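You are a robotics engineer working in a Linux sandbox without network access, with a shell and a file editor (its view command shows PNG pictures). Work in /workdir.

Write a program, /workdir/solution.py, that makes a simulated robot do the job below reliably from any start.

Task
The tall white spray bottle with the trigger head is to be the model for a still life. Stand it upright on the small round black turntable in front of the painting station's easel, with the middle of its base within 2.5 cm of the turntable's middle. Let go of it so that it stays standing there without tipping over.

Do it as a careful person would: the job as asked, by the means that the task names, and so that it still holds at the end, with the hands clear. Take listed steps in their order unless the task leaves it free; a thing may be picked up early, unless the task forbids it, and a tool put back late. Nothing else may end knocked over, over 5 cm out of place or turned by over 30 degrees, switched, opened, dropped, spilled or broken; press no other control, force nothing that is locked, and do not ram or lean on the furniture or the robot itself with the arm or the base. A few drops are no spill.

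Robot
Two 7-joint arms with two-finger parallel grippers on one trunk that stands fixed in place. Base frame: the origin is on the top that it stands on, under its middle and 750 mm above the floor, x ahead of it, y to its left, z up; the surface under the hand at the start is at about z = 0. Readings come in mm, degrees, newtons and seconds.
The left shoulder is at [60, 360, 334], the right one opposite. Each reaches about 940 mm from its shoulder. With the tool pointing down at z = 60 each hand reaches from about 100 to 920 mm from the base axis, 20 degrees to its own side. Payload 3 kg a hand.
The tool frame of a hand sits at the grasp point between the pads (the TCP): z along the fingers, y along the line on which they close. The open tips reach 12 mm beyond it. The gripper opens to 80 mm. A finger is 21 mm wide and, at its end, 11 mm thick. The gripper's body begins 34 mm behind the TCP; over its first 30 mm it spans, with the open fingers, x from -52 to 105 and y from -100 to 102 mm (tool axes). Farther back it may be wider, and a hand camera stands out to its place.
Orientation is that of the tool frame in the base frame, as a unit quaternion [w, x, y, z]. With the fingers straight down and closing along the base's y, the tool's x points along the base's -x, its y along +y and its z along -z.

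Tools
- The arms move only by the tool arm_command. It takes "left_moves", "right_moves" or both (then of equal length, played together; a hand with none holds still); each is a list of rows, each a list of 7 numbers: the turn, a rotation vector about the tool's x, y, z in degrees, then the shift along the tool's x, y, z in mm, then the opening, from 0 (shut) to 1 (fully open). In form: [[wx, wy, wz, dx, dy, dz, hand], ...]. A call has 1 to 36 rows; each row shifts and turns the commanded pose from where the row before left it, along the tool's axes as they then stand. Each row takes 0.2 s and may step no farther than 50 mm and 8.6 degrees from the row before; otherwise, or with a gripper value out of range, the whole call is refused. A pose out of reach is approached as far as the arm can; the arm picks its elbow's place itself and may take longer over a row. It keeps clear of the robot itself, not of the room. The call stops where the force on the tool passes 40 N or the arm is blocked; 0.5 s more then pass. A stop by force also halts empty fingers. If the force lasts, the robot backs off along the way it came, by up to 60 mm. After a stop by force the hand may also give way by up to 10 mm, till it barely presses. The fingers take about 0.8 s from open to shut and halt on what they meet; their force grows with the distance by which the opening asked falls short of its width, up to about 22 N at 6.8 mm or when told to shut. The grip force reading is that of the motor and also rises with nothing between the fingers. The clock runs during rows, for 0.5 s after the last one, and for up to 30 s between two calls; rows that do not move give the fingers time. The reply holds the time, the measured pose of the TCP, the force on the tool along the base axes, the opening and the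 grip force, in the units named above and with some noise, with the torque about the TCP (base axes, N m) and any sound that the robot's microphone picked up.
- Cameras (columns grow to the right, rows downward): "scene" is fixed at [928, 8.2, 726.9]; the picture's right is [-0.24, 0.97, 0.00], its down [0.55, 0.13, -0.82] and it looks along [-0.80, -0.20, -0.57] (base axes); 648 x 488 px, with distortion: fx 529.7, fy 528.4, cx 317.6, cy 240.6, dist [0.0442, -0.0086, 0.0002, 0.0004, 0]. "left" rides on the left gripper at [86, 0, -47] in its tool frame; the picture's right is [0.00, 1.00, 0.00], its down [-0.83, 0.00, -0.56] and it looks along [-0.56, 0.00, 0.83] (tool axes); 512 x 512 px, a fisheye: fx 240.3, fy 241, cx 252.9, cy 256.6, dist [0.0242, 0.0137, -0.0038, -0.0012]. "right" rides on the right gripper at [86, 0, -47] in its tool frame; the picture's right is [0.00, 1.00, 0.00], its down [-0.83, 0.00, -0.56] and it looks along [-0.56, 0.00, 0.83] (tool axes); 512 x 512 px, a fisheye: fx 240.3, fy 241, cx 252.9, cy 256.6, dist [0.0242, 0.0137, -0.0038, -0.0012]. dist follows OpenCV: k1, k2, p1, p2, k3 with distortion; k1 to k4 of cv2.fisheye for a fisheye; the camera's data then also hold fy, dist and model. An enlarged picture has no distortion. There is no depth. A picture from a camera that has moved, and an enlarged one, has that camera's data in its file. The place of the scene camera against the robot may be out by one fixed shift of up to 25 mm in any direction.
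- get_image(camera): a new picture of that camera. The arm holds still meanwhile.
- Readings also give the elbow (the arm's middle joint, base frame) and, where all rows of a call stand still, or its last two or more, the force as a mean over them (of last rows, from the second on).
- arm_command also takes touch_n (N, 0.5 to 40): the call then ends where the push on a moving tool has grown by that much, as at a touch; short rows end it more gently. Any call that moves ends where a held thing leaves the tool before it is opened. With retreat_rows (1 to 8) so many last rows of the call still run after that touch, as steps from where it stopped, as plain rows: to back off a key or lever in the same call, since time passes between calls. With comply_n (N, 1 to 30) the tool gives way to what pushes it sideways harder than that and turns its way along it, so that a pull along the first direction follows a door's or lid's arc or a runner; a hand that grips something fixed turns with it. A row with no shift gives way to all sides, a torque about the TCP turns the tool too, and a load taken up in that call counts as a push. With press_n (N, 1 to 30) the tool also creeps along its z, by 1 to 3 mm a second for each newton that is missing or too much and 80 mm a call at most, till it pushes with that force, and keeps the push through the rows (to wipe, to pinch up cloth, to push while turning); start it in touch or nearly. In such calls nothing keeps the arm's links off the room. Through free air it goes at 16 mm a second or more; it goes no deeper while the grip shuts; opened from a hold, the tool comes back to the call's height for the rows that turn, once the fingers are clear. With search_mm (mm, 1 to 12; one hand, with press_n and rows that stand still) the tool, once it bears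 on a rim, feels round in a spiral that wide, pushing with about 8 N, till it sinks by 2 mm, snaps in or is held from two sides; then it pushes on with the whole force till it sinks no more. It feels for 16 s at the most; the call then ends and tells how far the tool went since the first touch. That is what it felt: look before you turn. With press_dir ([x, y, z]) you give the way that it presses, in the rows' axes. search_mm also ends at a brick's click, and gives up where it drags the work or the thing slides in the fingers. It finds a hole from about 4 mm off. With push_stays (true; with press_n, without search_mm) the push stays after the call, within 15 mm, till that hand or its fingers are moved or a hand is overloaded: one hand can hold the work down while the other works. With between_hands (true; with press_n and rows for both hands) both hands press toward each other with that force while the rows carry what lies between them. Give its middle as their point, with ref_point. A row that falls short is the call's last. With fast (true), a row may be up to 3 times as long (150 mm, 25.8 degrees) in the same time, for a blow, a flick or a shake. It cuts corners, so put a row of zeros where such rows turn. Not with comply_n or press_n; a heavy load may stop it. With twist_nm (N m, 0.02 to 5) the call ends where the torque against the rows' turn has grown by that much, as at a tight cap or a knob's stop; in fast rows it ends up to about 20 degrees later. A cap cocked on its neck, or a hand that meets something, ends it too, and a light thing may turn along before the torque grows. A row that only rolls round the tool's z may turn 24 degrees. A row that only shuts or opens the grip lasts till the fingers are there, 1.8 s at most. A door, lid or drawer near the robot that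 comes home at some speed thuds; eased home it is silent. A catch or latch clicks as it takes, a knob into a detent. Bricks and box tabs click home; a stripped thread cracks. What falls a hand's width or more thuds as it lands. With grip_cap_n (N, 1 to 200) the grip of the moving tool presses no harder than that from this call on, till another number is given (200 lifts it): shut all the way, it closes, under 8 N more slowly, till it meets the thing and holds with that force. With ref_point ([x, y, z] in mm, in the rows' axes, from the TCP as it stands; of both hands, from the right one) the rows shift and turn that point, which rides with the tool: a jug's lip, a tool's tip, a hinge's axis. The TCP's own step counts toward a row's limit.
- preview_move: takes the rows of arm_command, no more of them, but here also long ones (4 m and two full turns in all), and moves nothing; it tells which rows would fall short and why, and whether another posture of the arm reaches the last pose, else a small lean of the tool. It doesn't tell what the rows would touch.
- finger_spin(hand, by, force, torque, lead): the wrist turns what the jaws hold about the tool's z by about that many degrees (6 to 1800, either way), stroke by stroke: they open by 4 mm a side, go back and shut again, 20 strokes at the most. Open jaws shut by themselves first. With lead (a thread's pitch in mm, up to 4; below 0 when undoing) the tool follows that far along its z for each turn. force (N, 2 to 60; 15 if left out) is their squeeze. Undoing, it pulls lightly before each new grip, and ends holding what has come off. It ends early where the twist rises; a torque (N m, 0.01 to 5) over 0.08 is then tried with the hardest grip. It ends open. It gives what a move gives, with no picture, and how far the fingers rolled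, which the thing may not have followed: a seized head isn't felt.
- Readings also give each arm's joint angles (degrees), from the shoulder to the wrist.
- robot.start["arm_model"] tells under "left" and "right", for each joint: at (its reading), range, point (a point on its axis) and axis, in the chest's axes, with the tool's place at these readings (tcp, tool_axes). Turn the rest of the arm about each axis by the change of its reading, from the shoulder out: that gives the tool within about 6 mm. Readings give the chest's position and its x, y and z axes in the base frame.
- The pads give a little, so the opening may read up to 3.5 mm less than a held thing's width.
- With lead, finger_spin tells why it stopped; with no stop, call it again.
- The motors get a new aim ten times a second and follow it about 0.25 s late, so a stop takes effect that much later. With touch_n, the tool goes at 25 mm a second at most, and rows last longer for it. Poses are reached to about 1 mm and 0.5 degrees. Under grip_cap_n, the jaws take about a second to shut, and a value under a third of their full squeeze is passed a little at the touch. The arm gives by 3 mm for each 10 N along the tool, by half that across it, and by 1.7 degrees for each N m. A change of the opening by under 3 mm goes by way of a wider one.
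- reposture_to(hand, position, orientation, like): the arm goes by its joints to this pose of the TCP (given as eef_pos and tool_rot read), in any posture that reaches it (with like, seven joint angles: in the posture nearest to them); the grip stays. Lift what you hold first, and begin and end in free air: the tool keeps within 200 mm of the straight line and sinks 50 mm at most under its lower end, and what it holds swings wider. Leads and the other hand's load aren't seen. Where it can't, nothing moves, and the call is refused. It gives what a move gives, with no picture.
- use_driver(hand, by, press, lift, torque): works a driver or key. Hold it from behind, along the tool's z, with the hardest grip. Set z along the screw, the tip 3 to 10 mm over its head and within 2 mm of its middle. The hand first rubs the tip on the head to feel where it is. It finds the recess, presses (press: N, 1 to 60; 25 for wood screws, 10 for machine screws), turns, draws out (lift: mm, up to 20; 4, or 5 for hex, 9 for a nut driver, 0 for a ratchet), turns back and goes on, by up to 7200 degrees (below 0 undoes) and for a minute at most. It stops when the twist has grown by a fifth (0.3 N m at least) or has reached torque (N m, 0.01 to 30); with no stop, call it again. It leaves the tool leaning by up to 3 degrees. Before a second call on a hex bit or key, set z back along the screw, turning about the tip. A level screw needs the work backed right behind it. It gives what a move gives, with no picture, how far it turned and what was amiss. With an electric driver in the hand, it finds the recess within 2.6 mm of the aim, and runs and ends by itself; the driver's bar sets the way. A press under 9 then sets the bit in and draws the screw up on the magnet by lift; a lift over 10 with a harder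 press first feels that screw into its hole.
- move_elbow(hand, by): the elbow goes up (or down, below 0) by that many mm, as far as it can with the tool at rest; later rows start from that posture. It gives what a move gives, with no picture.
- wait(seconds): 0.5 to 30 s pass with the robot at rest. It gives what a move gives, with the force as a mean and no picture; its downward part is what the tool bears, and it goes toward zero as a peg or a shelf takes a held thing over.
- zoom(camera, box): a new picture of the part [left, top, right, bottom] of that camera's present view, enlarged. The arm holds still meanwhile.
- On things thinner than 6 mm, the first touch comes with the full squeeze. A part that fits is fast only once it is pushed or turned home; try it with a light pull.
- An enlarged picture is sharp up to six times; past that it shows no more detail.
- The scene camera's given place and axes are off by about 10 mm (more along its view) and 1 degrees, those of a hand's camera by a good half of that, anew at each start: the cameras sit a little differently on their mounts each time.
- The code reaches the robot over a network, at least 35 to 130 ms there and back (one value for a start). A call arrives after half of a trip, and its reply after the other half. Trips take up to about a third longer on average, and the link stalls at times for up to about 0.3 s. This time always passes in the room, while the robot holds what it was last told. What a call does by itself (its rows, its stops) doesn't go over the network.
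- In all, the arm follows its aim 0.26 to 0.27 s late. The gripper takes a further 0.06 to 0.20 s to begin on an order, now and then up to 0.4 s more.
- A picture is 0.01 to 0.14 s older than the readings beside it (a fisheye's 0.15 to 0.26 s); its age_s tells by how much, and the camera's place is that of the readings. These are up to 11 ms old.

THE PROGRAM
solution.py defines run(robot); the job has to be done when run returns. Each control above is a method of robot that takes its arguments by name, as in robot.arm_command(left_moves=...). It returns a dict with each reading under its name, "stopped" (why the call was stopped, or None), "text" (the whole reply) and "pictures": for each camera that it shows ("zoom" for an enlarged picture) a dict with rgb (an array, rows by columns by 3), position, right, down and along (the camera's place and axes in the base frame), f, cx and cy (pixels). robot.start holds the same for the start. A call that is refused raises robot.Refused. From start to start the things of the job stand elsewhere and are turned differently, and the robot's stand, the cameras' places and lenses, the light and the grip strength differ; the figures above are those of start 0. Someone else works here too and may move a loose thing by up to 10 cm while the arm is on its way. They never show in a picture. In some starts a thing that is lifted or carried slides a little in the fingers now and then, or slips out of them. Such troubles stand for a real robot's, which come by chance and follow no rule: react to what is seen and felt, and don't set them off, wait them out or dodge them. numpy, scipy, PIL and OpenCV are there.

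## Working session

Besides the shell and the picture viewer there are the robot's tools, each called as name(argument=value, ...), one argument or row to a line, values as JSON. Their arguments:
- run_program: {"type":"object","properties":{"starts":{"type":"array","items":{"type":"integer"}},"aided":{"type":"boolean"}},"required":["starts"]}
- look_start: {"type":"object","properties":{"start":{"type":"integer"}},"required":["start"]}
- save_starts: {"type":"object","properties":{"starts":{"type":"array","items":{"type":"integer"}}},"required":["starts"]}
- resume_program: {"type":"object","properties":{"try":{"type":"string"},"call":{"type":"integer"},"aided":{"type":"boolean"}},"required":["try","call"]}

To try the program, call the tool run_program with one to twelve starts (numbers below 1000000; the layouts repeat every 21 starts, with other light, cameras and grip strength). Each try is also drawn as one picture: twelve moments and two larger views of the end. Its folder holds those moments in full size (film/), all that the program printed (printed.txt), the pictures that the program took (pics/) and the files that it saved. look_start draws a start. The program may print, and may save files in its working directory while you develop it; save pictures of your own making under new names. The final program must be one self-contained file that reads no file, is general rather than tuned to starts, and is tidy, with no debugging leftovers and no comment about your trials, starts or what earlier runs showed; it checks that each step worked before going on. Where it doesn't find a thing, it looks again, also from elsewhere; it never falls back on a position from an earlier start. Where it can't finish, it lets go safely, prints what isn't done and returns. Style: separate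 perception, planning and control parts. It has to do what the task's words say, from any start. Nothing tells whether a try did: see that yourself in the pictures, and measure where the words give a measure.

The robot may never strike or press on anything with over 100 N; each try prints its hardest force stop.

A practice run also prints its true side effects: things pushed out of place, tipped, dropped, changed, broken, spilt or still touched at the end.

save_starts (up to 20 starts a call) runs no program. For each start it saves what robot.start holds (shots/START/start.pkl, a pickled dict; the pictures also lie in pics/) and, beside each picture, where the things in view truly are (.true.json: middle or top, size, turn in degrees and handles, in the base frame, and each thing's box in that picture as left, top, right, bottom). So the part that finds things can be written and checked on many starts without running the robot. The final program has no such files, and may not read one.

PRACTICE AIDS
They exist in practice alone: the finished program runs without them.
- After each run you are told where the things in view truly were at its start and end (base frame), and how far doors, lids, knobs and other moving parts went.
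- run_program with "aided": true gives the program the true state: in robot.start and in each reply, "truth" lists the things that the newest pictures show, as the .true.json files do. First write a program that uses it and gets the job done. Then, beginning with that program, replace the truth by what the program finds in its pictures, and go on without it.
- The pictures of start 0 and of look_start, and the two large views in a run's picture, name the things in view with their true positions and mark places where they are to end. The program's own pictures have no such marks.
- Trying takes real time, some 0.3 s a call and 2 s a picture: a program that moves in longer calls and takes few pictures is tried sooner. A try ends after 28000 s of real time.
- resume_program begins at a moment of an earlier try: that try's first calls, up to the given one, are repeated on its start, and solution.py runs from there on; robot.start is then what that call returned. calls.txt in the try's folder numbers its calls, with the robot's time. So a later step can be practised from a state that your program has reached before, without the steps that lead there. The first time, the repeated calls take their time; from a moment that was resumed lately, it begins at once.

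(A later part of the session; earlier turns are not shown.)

View /workdir/tmp/hands.png

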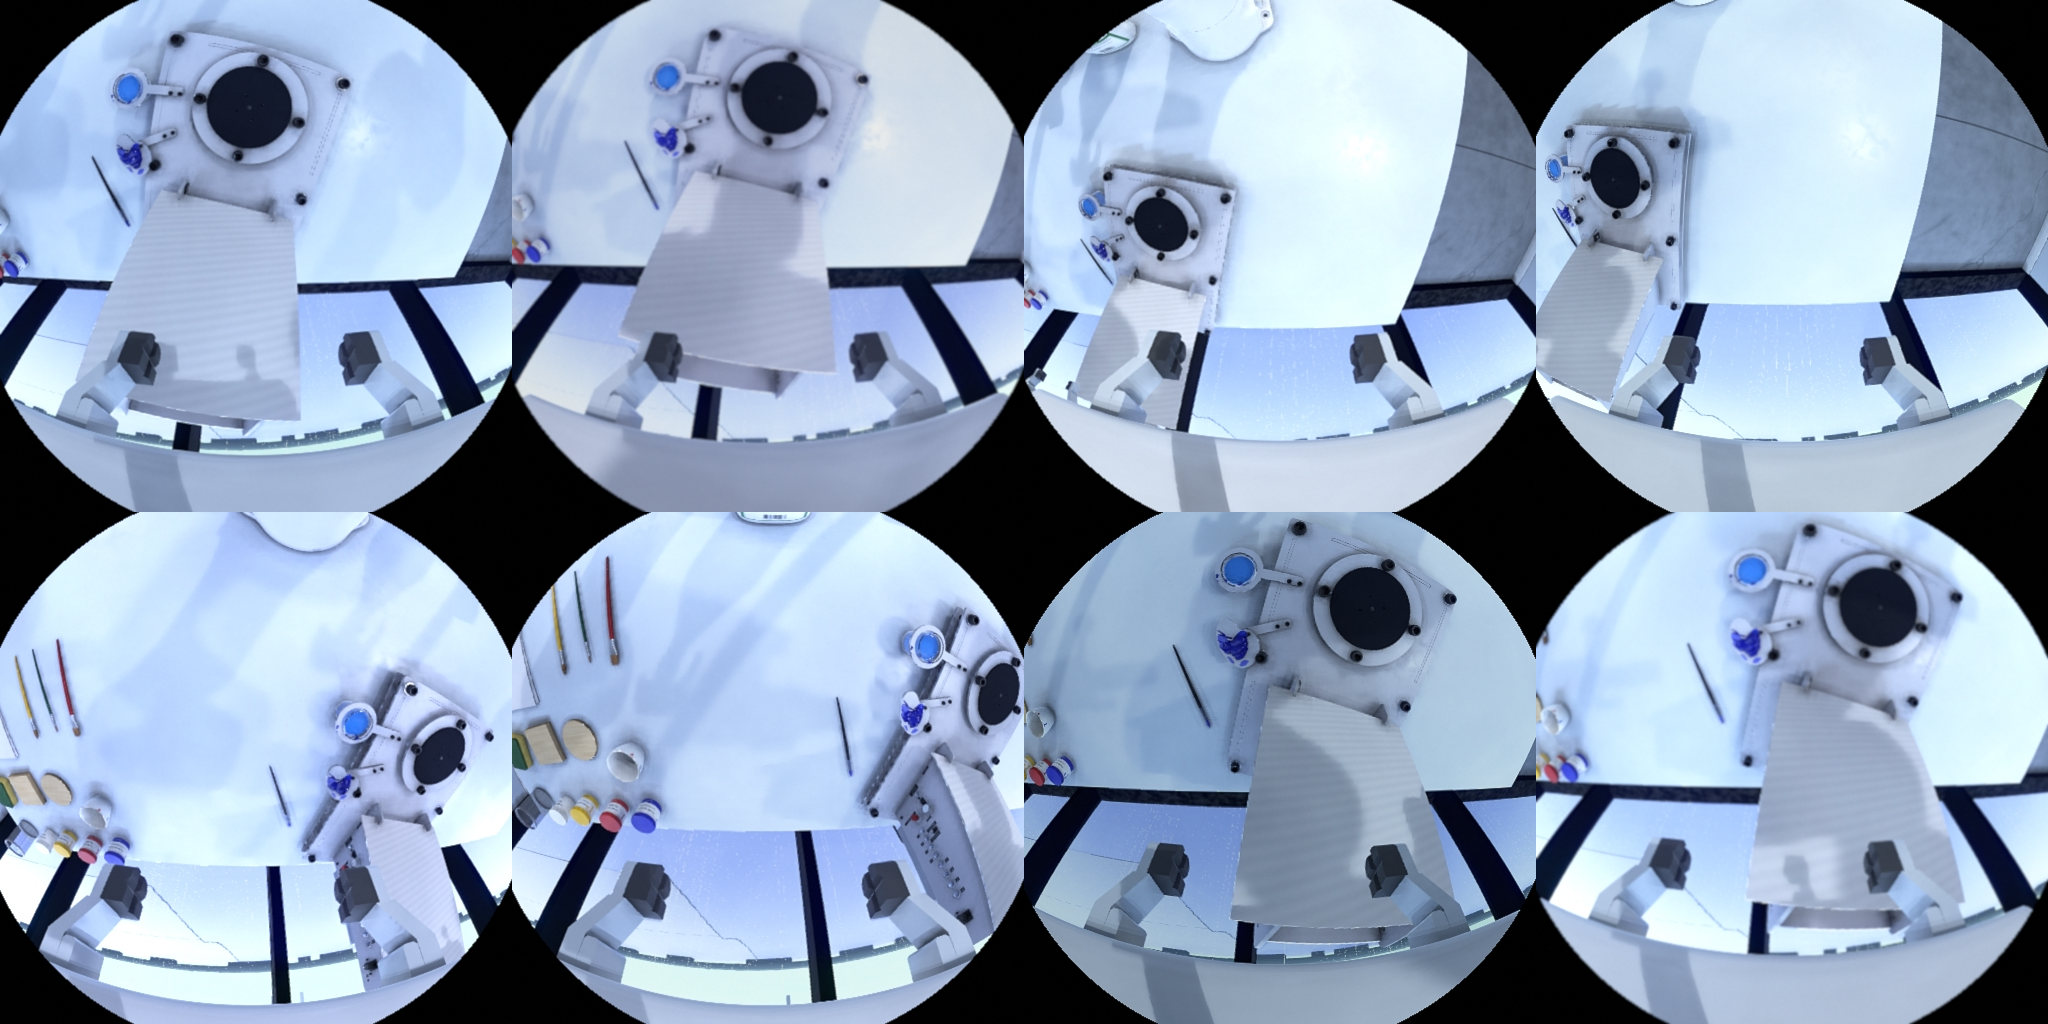

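```bash
cd /workdir; cat > camlib.py <<'E'
import numpy as np, cv2, pickle, json
from PIL import Image
def project(p, X):
    X=np.atleast_2d(np.asarray(X,float))-np.asarray(p['position'])
    R=np.array([p['right'],p['down'],p['along']])
    c=X@R.T
    fy=p.get('fy',p['f'])
    if p.get('model')=='fisheye':
        r=np.hypot(c[:,0],c[:,1]); th=np.arctan2(r,c[:,2]); k=p['dist']
        td=th*(1+k[0]*th**2+k[1]*th**4+k[2]*th**6+k[3]*th**8)
        x=c[:,0]/np.maximum(r,1e-9)*td; y=c[:,1]/np.maximum(r,1e-9)*td
    else:
        x=c[:,0]/c[:,2]; y=c[:,1]/c[:,2]
        if p.get('model')=='radial':
            k=p['dist']; r2=x*x+y*y; s=1+k[0]*r2+k[1]*r2**2+k[4]*r2**3
            x,y=x*s+2*k[2]*x*y+k[3]*(r2+2*x*x), y*s+k[2]*(r2+2*y*y)+2*k[3]*x*y
    return np.stack([p['f']*x+p['cx'],fy*y+p['cy']],1)
def load(s): return pickle.load(open(f'shots/{s}/start.pkl','rb'))
def poly(im,uv,col,k=1,closed=False):
    cv2.polylines(im,[np.round((uv+.5)*k-.5).astype(np.int32)],closed,col,1,cv2.LINE_AA)
def circle(c,r,n=40):
    a=np.linspace(0,2*np.pi,n); return np.stack([c[0]+r*np.cos(a),c[1]+r*np.sin(a),c[2]+0*a],1)
E
python3 -c "
from camlib import *
ims=[]
for s in [1,3,17,14,21,20]:
    p=load(s)['pictures']['scene']; im=p['rgb'].copy()
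    z=np.linspace(0,700,15)
    uv=project(p,np.stack([0*z,0*z,z],1)); poly(im,uv,(255,0,0))
    for u in uv: cv2.circle(im,(int(u[0]),int(u[1])),2,(255,255,0),-1)
    poly(im,project(p,circle([0,0,0],45)),(255,0,0))
    for y in (360,-360):
        poly(im,project(p,circle([60,y,0],80)),(255,0,0))
    ims.append(im)
Image.fromarray(np.vstack([np.hstack(ims[:3]),np.hstack(ims[3:])])).save('tmp/a.png')
"
```

```text
(no output)
```

View /workdir/tmp/a.png

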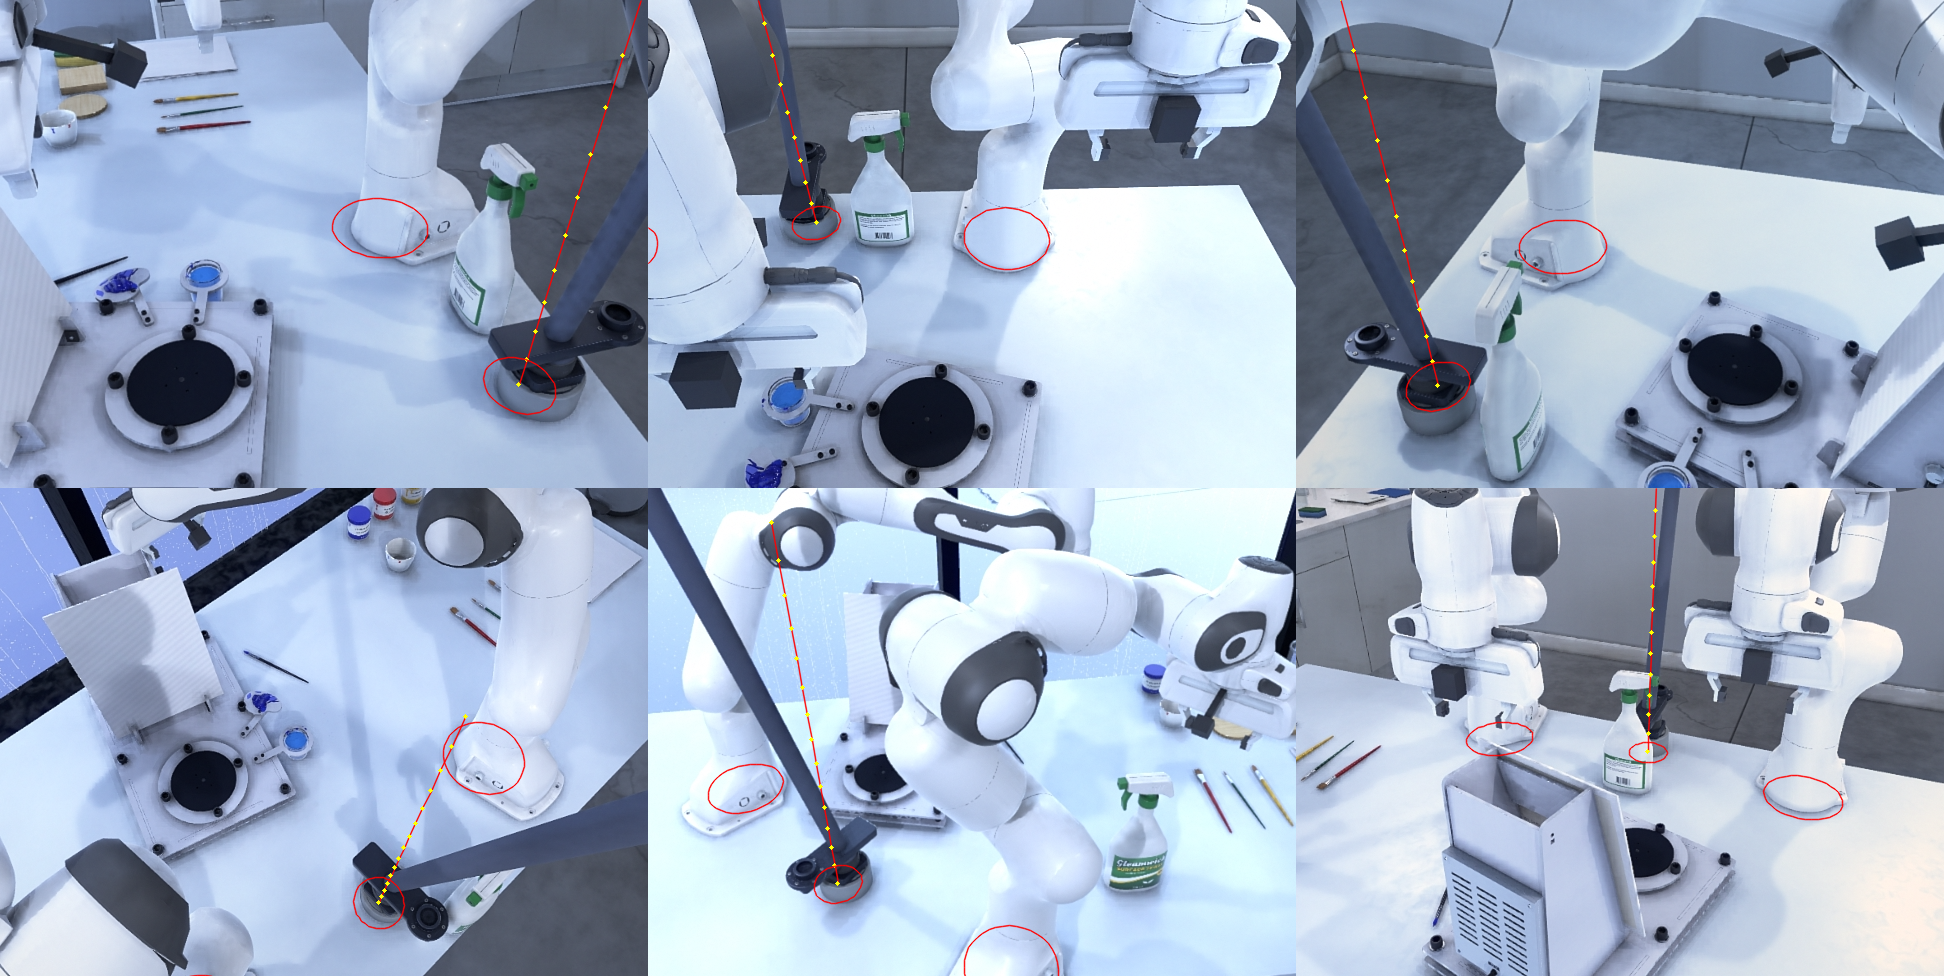

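```bash
cd /workdir; cat >> camlib.py <<'E'
def rays(p, uv):
    uv=np.atleast_2d(np.asarray(uv,float)); fy=p.get('fy',p['f'])
    x=(uv[:,0]-p['cx'])/p['f']; y=(uv[:,1]-p['cy'])/fy
    if p.get('model')=='fisheye':
        td=np.hypot(x,y); th=td.copy(); k=p['dist']
        for _ in range(8): th=td/(1+k[0]*th**2+k[1]*th**4+k[2]*th**6+k[3]*th**8)
        s=np.sin(th)/np.maximum(td,1e-9); c=np.stack([x*s,y*s,np.cos(th)],1)
    else:
        if p.get('model')=='radial':
            k=p['dist']; x0,y0=x,y
            for _ in range(6):
                r2=x*x+y*y; s=1+k[0]*r2+k[1]*r2**2; x,y=x0/s,y0/s
        c=np.stack([x,y,np.ones_like(x)],1); c/=np.linalg.norm(c,axis=1,keepdims=True)
    return c@np.array([p['right'],p['down'],p['along']])
def hit(p,uv,axis,val):
    d=rays(p,uv); o=np.asarray(p['position']); return o+d*((val-o[axis])/d[:,axis])[:,None]
E
python3 -c "
from camlib import *
np.set_printoptions(precision=0,suppress=True)
p=load(1)['pictures']['scene']; print(hit(p,[[560,330],[640,200],[495,335],[645,312],[540,400]],1,0))
p=load(17)['pictures']['scene']; print(hit(p,[[122,345],[8,112],[185,368],[48,335],[140,410]],1,0))
p=load(21)['pictures']['scene']; print(hit(p,[[185,345],[5,20],[225,335],[140,385],[198,395]],1,0))
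p=load(10)['pictures']['scene']; print(hit(p,[[148,295],[52,40]],1,0))
"
cat > solution.py <<'E'
import numpy as np, pickle
from scipy.spatial.transform import Rotation as Rot
def pose(r,h):
    w,x,y,z=r[h+'_tool_rot']; return np.array(r[h+'_eef_pos'],float),Rot.from_quat([x,y,z,w]).as_matrix()
def rows_to(p0,R0,p1,R1,op):
    rv=Rot.from_matrix(R0.T@R1).as_rotvec()
    n=int(max(1,np.ceil(np.linalg.norm(p1-p0)/45),np.ceil(np.degrees(np.linalg.norm(rv))/8)))
    out=[]
    for i in range(n):
        R=R0@Rot.from_rotvec(rv*i/n).as_matrix()
        out.append(list(np.degrees(rv/n))+list(R.T@(p1-p0)/n)+[op])
    return [[float(v) for v in r] for r in out]
def down(yaw):
    return Rot.from_euler('z',yaw,degrees=True).as_matrix()@np.diag([-1.,1,-1])
def run(robot):
    r=robot.start; log=[]
    print(r.keys()); 
    b=[t for t in r['truth'] if t['name']=='spray bottle'][0]; print(b)
    c=np.array(b['centre'])
    def go(p,R,op=1,**k):
        nonlocal r
        p0,R0=pose(r,'right'); rows=rows_to(p0,R0,np.array(p,float),R,op)
        pv=robot.preview_move(right_moves=rows); print('PREVIEW',pv)
        r=robot.arm_command(right_moves=rows,**k); print(r['text'],list(r['pictures'])); log.append(r)
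    def pic(cam):
        q=robot.get_image(camera=cam); log.append(q); print(q.keys())
    go([c[0]+60,c[1]+60,430],down(0)); pic('right')
    go([c[0],c[1],400],down(45)); pic('right')
    go([c[0],c[1],330],down(45)); pic('right')
    go([c[0],c[1],330],down(-45)); pic('right')
    q=robot.zoom(camera='scene',box=[60,220,220,400]); log.append(q)
    go([c[0],c[1],250],down(-45)); pic('right')
    go([c[0],c[1],250],down(-45),0); pic('right')
    r=robot.wait(seconds=1); print(r['text'])
    go([c[0],c[1],280],down(-45),0); pic('right')
    r=robot.wait(seconds=1); print(r['text'])
    q=robot.zoom(camera='scene',box=[40,160,260,400]); log.append(q)
    go([c[0],c[1],245],down(-45),0,touch_n=6)
    go(pose(r,'right')[0],down(-45),1)
    go([c[0],c[1],400],down(-45))
    pickle.dump(log,open('log.pkl','wb'))
E
```

```text
[[ -36.    0.   93.]
 [ -80.    0.  280.]
 [  55.    0.  111.]
 [-155.    0.   91.]
 [ -42.    0.  -48.]]
[[ -16.    0.   79.]
 [ -83.    0.  422.]
 [  76.    0.   61.]
 [-137.    0.   64.]
 [ -14.    0.  -62.]]
[[   9.    0.  130.]
 [-142.    0.  756.]
 [ 105.    0.   78.]
 [ -95.    0.  119.]
 [  19.    0.  -18.]]
[[  9.   0. 136.]
 [-65.   0. 504.]]
```

run_program(
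  starts=[0],
  aided=true,
)

```text
start 0: the program ran to its end; ended at 19 s after 31 calls; force stops 0; side effects: none; picture: runs/003_start0/film.png
truly, at the start (base frame, mm): spray bottle middle [332.0, -429.0, 135.0], turned -45.0 degrees; turntable top [225.0, 109.0, 65.0], turned -45.0 degrees; spray bottle trigger middle [306.0, -404.0, 225.0], turned to -0.0 degrees (shut 0.0, open 20.0); black selector knob middle [518.0, 181.0, 320.0], turned to 160.0 degrees (shut 0.0, open 280.0); mode switch middle [495.0, 165.0, 162.0], turned to 22.0 degrees (shut -22.0, open 22.0); canvas panel middle [393.0, 211.0, 220.0], turned -60.0 degrees; white jog knob middle [481.0, 163.0, 118.0], turned to -0.0 degrees (shut -90.0, open 90.0); red start button middle [511.0, 172.0, 111.0], slid to -0.0 (shut 0.0, open 3.0); motor power switch middle [482.0, 165.0, 97.0], slid to 5.0 (shut 0.0, open 5.0); painting station middle [354.0, 132.0, 182.0], turned -60.0 degrees; paint brush middle [533.0, 0.0, 3.0], turned 63.0 degrees; rinse glass middle [324.0, -63.0, 29.0], turned -60.0 degrees
truly, at the end (base frame, mm): spray bottle middle [332.0, -428.0, 135.0], turned -45.0 degrees; turntable top [225.0, 109.0, 65.0], turned -45.0 degrees; spray bottle trigger middle [306.0, -402.0, 225.0], turned to -0.0 degrees (shut 0.0, open 20.0); black selector knob middle [518.0, 181.0, 320.0], turned to 160.0 degrees (shut 0.0, open 280.0); mode switch middle [495.0, 165.0, 162.0], turned to 22.0 degrees (shut -22.0, open 22.0); canvas panel middle [393.0, 211.0, 220.0], turned -60.0 degrees; white jog knob middle [481.0, 163.0, 118.0], turned to -0.0 degrees (shut -90.0, open 90.0); red start button middle [511.0, 172.0, 111.0], slid to -0.0 (shut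 0.0, open 3.0); motor power switch middle [482.0, 165.0, 97.0], slid to 5.0 (shut 0.0, open 5.0); painting station middle [354.0, 132.0, 182.0], turned -60.0 degrees; paint brush middle [533.0, 0.0, 3.0], turned 63.0 degrees; rinse glass middle [324.0, -63.0, 29.0], turned -60.0 degrees
truly, parts that move: spray bottle trigger turns from 0 (shut) to 20 (open) degrees: -0 at the start, -0 to -0 on the way, -0 at the end; black selector knob turns from 0 (shut) to 280 (open) degrees: 160 at the start, 160 to 160 on the way, 160 at the end; mode switch turns from -22 (shut) to 22 (open) degrees: 22 at the start, 22 to 22 on the way, 22 at the end; white jog knob turns from -90 (shut) to 90 (open) degrees: -0 at the start, -0 to -0 on the way, -0 at the end; red start button slides from 0 (shut) to 3 (open) mm: -0 at the start, -0 to -0 on the way, -0 at the end; motor power switch slides from 0 (shut) to 5 (open) mm: 5 at the start, 5 to 5 on the way, 5 at the end
{'name': 'black selector knob', 'centre': [518.0, 181.0, 320.0], 'handles': [[519.0, 179.0, 320.0]], 'moves': 'turns', 'axis': [-0.5, 0.87, 0.0], 'pivot': [514.0, 188.0, 320.0], 'now': 160.0, 'shut_open': [0.0, 280.0]}, {'name': 'mode switch', 'centre': [495.0, 165.0, 162.0], 'moves': 'turns', 'axis': [-0.87, -0.5, 0.0], 'pivot': [491.0, 171.0, 159.0], 'now': 22.0, 'shut_open': [-22.0, 22.0]}, {'name': 'canvas panel', 'centre': [393.0, 211.0, 220.0], 'size': [229.0, 305.0, 4.0], 'yaw': -60.0, 'tilt': 75, 'foot_top_z': [72.0, 368.0]}, {'name': 'white jog knob', 'centre': [481.0, 163.0, 118.0], 'handles': [[482.0, 162.0, 118.0]], 'moves': 'turns', 'axis': [-0.5, 0.87, 0.0], 'pivot': [478.0, 168.0, 118.0], 'now': -0.0, 'shut_open': [-90.0, 90.0]}, {'name': 'red start button', 'centre': [511.0, 172.0, 111.0], 'moves':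 'slides', 'axis': [-0.5, 0.87, 0.0], 'now': -0.0, 'shut_open': [0.0, 3.0]}, {'name': 'flat brush', 'centre': [640.0, -470.0, 4.0], 'size': [195.0, 14.0, 9.0], 'yaw': 43.0, 'tilt': 1, 'foot_top_z': [-3.0, 11.0]}, {'name': 'motor power switch', 'centre': [482.0, 165.0, 97.0], 'moves': 'slides', 'axis': [0.0, 0.0, 1.0], 'now': 5.0, 'shut_open': [0.0, 5.0]}, {'name': 'rinse glass', 'centre': [324.0, -63.0, 29.0], 'size': [50.0, 49.0, 58.0], 'yaw': -60.0, 'tilt': 0, 'foot_top_z': [0.0, 58.0]}, {'name': 'painting station', 'centre': [354.0, 132.0, 182.0], 'size': [376.0, 448.0, 364.0], 'yaw': -60.0, 'tilt': 0, 'foot_top_z': [0.0, 365.0]}, {'name': 'liner brush', 'centre': [683.0, -519.0, 3.0], 'size': [180.0, 6.0, 6.0], 'yaw': 48.0, 'tilt': 1, 'foot_top_z': [-2.0, 7.0]}, {'name': 'paint brush', 'centre': [533.0, 0.0, 3.0], 'size': [175.0, 7.0, 7.0], 'yaw': 63.0, 'tilt': 1, 'foot_top_z': [-2.0, 8.0]}], 'pictures': {}}
clock: 19.4
left_eef_pos: [482.4, -53.5, 439.5]
left_tool_rot: [0.0, 0.0, 1.0, 0.0]
left_force: [-0.7, 0.4, -0.9]
left_torque: [0.01, 0.03, 0.0]
left_grip_width: 80.0
left_gripper_force: 0.1
left_joint angles: [39.3, 5.1, 5.4, 96.3, -0.5, 78.6, 44.8]
left_elbow: [140.3, 282.0, 640.7]
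right_eef_pos: [332.4, -428.9, 399.7]
right_tool_rot: [0.0, 0.381, 0.925, -0.001]
right_force: [-0.7, -0.6, 1.2]
right_torque: [0.01, -0.02, -0.01]
right_grip_width: 79.6
right_gripper_force: 0.1
right_joint angles: [-26.4, -53.0, 9.2, 152.2, 7.3, 80.5, 22.7]
right_elbow: [-114.2, -257.8, 591.8]
right joints allow a turn about the tool's z of: [150.0, -300.0]
chest position: [-0.0, 0.0, 334.0]
chest axes: [[1.0, 0.0, 0.0], [0.0, 1.0, 0.0], [0.0, 0.0, 1.0]] []
```

```bash
cd /workdir; ls runs/003_start0 runs/003_start0/*/; cat runs/003_start0/calls.txt | cut -c1-200; python3 - <<'E'
import re
t=open('runs/003_start0/printed.txt').read()
for l in t.split('\n'):
    if l.startswith('left_') or l.startswith('chest'): continue
    l=re.sub(r"'truth': \[.*\]",'',l)
    print(l[:700])
E
```

```text
runs/003_start0:
calls.txt
film
film.png
log.pkl
pics
printed.txt
solution.py

runs/003_start0/film/:
00_0s.png
01_0s.png
02_7s.png
03_7s.png
04_7s.png
05_12s.png
06_12s.png
07_18s.png
08_18s.png
09_18s.png
10_19s.png
11_19s.png

runs/003_start0/pics/:
000_left.json
000_left.png
000_right.json
000_right.png
000_scene.json
000_scene.png
003_right.json
003_right.png
006_right.json
006_right.png
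009_right.json
009_right.png
013_right.json
013_right.png
014_zoom.json
014_zoom.png
017_right.json
017_right.png
020_right.json
020_right.png
025_right.json
025_right.png
027_zoom.json
027_zoom.png
1 0.1 s preview_move
2 1.3 s arm_command
3 1.3 s get_image
4 1.4 s preview_move
5 3.2 s arm_command
6 3.2 s get_image
7 3.3 s preview_move
8 4.3 s arm_command
9 4.4 s get_image
10 4.4 s preview_move
11 7.4 s arm_command
12 7.5 s get_image
13 7.5 s zoom
14 7.6 s preview_move
15 8.6 s arm_command
16 8.6 s get_image
17 8.7 s preview_move
18 10.0 s arm_command
19 10.1 s get_image
20 11.6 s wait
21 11.7 s preview_move
22 12.5 s arm_command
23 12.5 s get_image
24 14.1 s wait
25 14.2 s zoom
26 14.2 s preview_move
27 16.5 s arm_command
28 16.5 s preview_move
29 17.8 s arm_command
30 17.9 s preview_move
31 19.4 s arm_command
dict_keys(['stopped', 'text', 'clock', 'left_eef_pos', 'left_tool_rot', 'left_force', 'left_torque', 'left_grip_width', 'left_gripper_force', 'left_joint angles', 'left_elbow', 'right_eef_pos', 'right_tool_rot', 'right_force', 'right_torque', 'right_grip_width', 'right_gripper_force', 'right_joint angles', 'right_elbow', 'chest position', 'chest axes', 'truth', 'pictures', 'arm_model'])
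{'name': 'spray bottle', 'centre': [332.0, -429.0, 135.0], 'size': [111.0, 58.0, 270.0], 'yaw': -45.0, 'tilt': 0, 'foot_top_z': [0.0, 270.0]}
PREVIEW {'stopped': None, 'text': 'every row is in reach', 'every row is in reach': '', , 'pictures': {}}
clock: 1.3
right_eef_pos: [391.9, -368.7, 429.6]
right_tool_rot: [0.0, 0.0, 1.0, -0.002]
right_force: [0.8, 0.5, 0.4]
right_torque: [0.01, 0.02, 0.01]
right_grip_width: 80.1
right_gripper_force: 0.0
right_joint angles: [-12.2, -42.2, 8.2, 142.0, 5.3, 79.9, -7.1]
right_elbow: [-86.1, -318.6, 625.4]
right joints allow a turn about the tool's z of: [180.0, -270.0]
dict_keys(['stopped', 'text', 'taken', 'truth', 'pictures'])
PREVIEW {'stopped': None, 'text': 'every row is in reach', 'every row is in reach': '', , 'pictures': {}}
clock: 3.2
right_eef_pos: [332.1, -429.6, 400.2]
right_tool_rot: [0.004, -0.386, 0.923, 0.004]
right_force: [0.5, 0.0, -0.2]
right_torque: [-0.01, -0.01, 0.01]
right_grip_width: 80.1
right_gripper_force: 0.0
right_joint angles: [-3.4, -53.0, -8.5, 152.2, -6.2, 80.4, -52.9]
right_elbow: [-144.8, -360.0, 588.5]
right joints allow a turn about the tool's z of: [240.0, -210.0]
dict_keys(['stopped', 'text', 'taken', 'truth', 'pictures'])
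PREVIEW {'stopped': None, 'text': 'every row is in reach', 'every row is in reach': '', , 'pictures': {}}
clock: 4.3
right_eef_pos: [331.9, -429.1, 329.7]
right_tool_rot: [-0.004, -0.38, 0.925, 0.0]
right_force: [0.2, 0.6, 0.1]
right_torque: [-0.01, 0.0, 0.02]
right_grip_width: 80.1
right_gripper_force: 0.0
right_joint angles: [-5.1, -51.6, -8.3, 161.8, -7.1, 70.0, -52.4]
right_elbow: [-139.4, -354.4, 590.3]
right joints allow a turn about the tool's z of: [230.0, -210.0]
dict_keys(['stopped', 'text', 'taken', 'truth', 'pictures'])
PREVIEW {'stopped': None, 'text': 'every row is in reach', 'every row is in reach': '', , 'pictures': {}}
clock: 7.4
right_eef_pos: [332.2, -428.8, 329.8]
right_tool_rot: [0.002, 0.384, 0.923, -0.002]
right_force: [0.8, 0.6, 0.3]
right_torque: [0.01, -0.01, 0.04]
right_grip_width: 80.1
right_gripper_force: 0.1
right_joint angles: [-26.0, -52.4, 10.8, 162.1, 8.9, 69.8, 22.8]
right_elbow: [-113.2, -255.6, 594.5]
right joints allow a turn about the tool's z of: [140.0, -290.0]
dict_keys(['stopped', 'text', 'taken', 'truth', 'pictures'])
PREVIEW {'stopped': None, 'text': 'every row is in reach', 'every row is in reach': '', , 'pictures': {}}
clock: 8.6
right_eef_pos: [331.6, -429.2, 251.4]
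right_tool_rot: [-0.001, 0.383, 0.924, 0.002]
right_force: [-0.2, 0.5, 0.0]
right_torque: [0.02, 0.01, 0.05]
right_grip_width: 80.1
right_gripper_force: 0.0
right_joint angles: [-25.7, -46.5, 13.0, 170.9, 11.8, 55.5, 21.6]
right_elbow: [-90.1, -268.8, 609.4]
right joints allow a turn about the tool's z of: [140.0, -290.0]
dict_keys(['stopped', 'text', 'taken', 'truth', 'pictures'])
PREVIEW {'stopped': None, 'text': 'every row is in reach', 'every row is in reach': '', , 'pictures': {}}
clock: 10.0
right_eef_pos: [331.7, -428.9, 249.3]
right_tool_rot: [0.002, 0.383, 0.924, -0.001]
right_force: [-0.6, -0.3, -0.3]
right_torque: [0.09, 0.03, 0.0]
right_grip_width: 24.1
right_gripper_force: 22.1
right_joint angles: [-25.6, -46.5, 13.4, 171.2, 11.8, 54.8, 21.9]
right_elbow: [-86.7, -270.4, 609.7]
right joints allow a turn about the tool's z of: [140.0, -290.0]
dict_keys(['stopped', 'text', 'taken', 'truth', 'pictures'])
clock: 11.6
right_eef_pos: [331.7, -428.9, 249.3]
right_tool_rot: [0.002, 0.383, 0.924, -0.001]
right_force: [-0.9, -0.4, -0.2]
right_mean force: [-0.19, -0.1, -0.02]
right_torque: [0.0, 0.03, 0.01]
right_grip_width: 24.1
right_gripper_force: 22.0
right_joint angles: [-25.6, -46.4, 13.4, 171.2, 11.8, 54.8, 21.9]
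right_elbow: [-86.7, -270.4, 609.7]
PREVIEW {'stopped': None, 'text': 'every row is in reach', 'every row is in reach': '', , 'pictures': {}}
clock: 12.5
right_eef_pos: [331.7, -428.3, 279.7]
right_tool_rot: [-0.004, 0.38, 0.925, -0.001]
right_force: [0.3, -0.1, -6.6]
right_torque: [-0.08, 0.02, -0.01]
right_grip_width: 23.7
right_gripper_force: 22.0
right_joint angles: [-25.8, -49.0, 12.5, 167.7, 10.6, 61.6, 22.0]
right_elbow: [-100.1, -263.0, 599.2]
right joints allow a turn about the tool's z of: [140.0, -290.0]
dict_keys(['stopped', 'text', 'taken', 'truth', 'pictures'])
clock: 14.1
right_eef_pos: [331.6, -428.4, 279.4]
right_tool_rot: [-0.001, 0.38, 0.925, 0.001]
right_force: [-0.2, -0.3, -8.7]
right_mean force: [-0.12, 0.08, -7.91]
right_torque: [0.05, 0.02, 0.0]
right_grip_width: 23.8
right_gripper_force: 21.6
right_joint angles: [-25.8, -49.3, 12.3, 168.0, 10.8, 61.3, 21.8]
right_elbow: [-102.4, -261.0, 601.3]
PREVIEW {'stopped': None, 'text': 'every row is in reach', 'every row is in reach': '', , 'pictures': {}}
clock: 16.5
right_eef_pos: [331.9, -428.4, 249.7]
right_tool_rot: [-0.001, 0.38, 0.925, 0.001]
right_force: [0.8, -0.3, -7.7]
right_torque: [-0.01, 0.03, -0.03]
right_grip_width: 24.1
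right_gripper_force: 22.1
right_joint angles: [-25.3, -46.1, 12.9, 170.9, 11.5, 55.2, 21.8]
right_elbow: [-88.3, -270.2, 611.6]
right joints allow a turn about the tool's z of: [140.0, -290.0]
stopped in row 1 (right hand): the force on the tool changed by as much as was asked; the commanded pose now lies on the row's line, as far along as the tool got []
PREVIEW {'stopped': None, 'text': 'every row is in reach', 'every row is in reach': '', , 'pictures': {}}
clock: 17.8
right_eef_pos: [331.9, -429.5, 250.1]
right_tool_rot: [0.002, 0.386, 0.922, -0.001]
right_force: [0.1, -0.2, -0.4]
right_torque: [0.06, 0.0, 0.01]
right_grip_width: 79.6
right_gripper_force: 0.0
right_joint angles: [-25.5, -46.4, 13.2, 171.1, 11.4, 54.8, 22.4]
right_elbow: [-89.8, -269.5, 607.1]
right joints allow a turn about the tool's z of: [140.0, -290.0]
PREVIEW {'stopped': None, 'text': 'every row is in reach', 'every row is in reach': '', , 'pictures': {}}
clock: 19.4
right_eef_pos: [332.4, -428.9, 399.7]
right_tool_rot: [0.0, 0.381, 0.925, -0.001]
right_force: [-0.7, -0.6, 1.2]
right_torque: [0.01, -0.02, -0.01]
right_grip_width: 79.6
right_gripper_force: 0.1
right_joint angles: [-26.4, -53.0, 9.2, 152.2, 7.3, 80.5, 22.7]
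right_elbow: [-114.2, -257.8, 591.8]
right joints allow a turn about the tool's z of: [150.0, -300.0]
```

View /workdir/runs/003_start0/film.png

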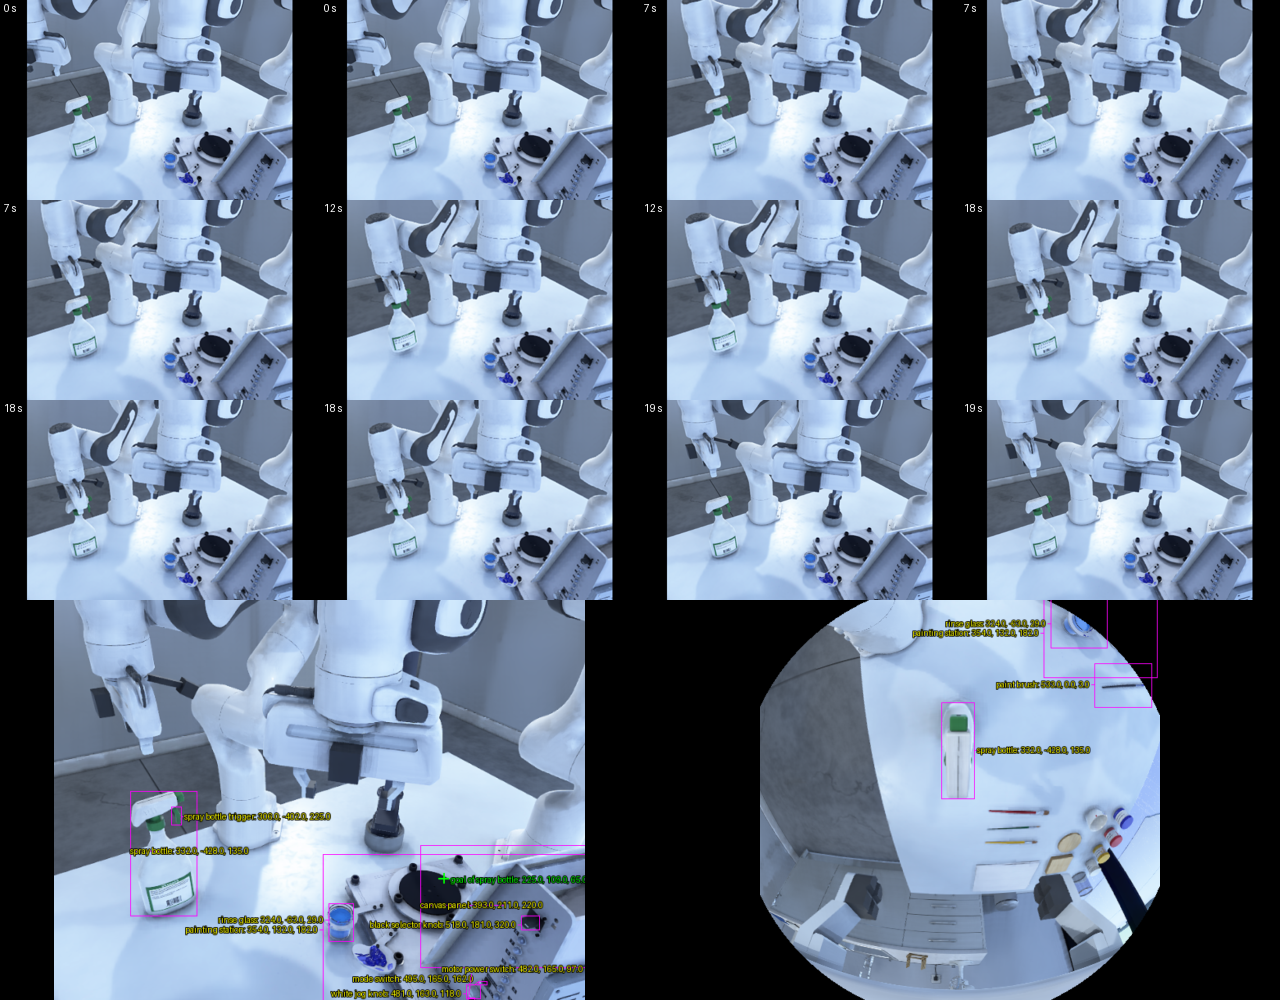

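```bash
cd /workdir; python3 -c "
from camlib import *
d='runs/003_start0/pics/'
ims=[np.array(Image.open(d+n+'.png').convert('RGB')) for n in ['003_right','006_right','009_right','013_right','017_right','020_right','025_right','014_zoom']]
print([i.shape for i in ims]); print(open(d+'014_zoom.json').read())
ims[-1]=cv2.resize(ims[-1],(512,512))
Image.fromarray(np.vstack([np.hstack(ims[:4]),np.hstack(ims[4:])])).save('tmp/a.png')
"
```

```text
[(512, 512, 3), (512, 512, 3), (512, 512, 3), (512, 512, 3), (512, 512, 3), (512, 512, 3), (512, 512, 3), (488, 648, 3)]
{"position": [928.0, 8.2, 726.9], "right": [-0.2366, 0.9716, 0.0], "down": [0.549, 0.1337, -0.825], "along": [-0.8016, -0.1952, -0.5651], "f": 1438.5, "cx": 802.4, "cy": 55.9, "age_s": 0.037}
```

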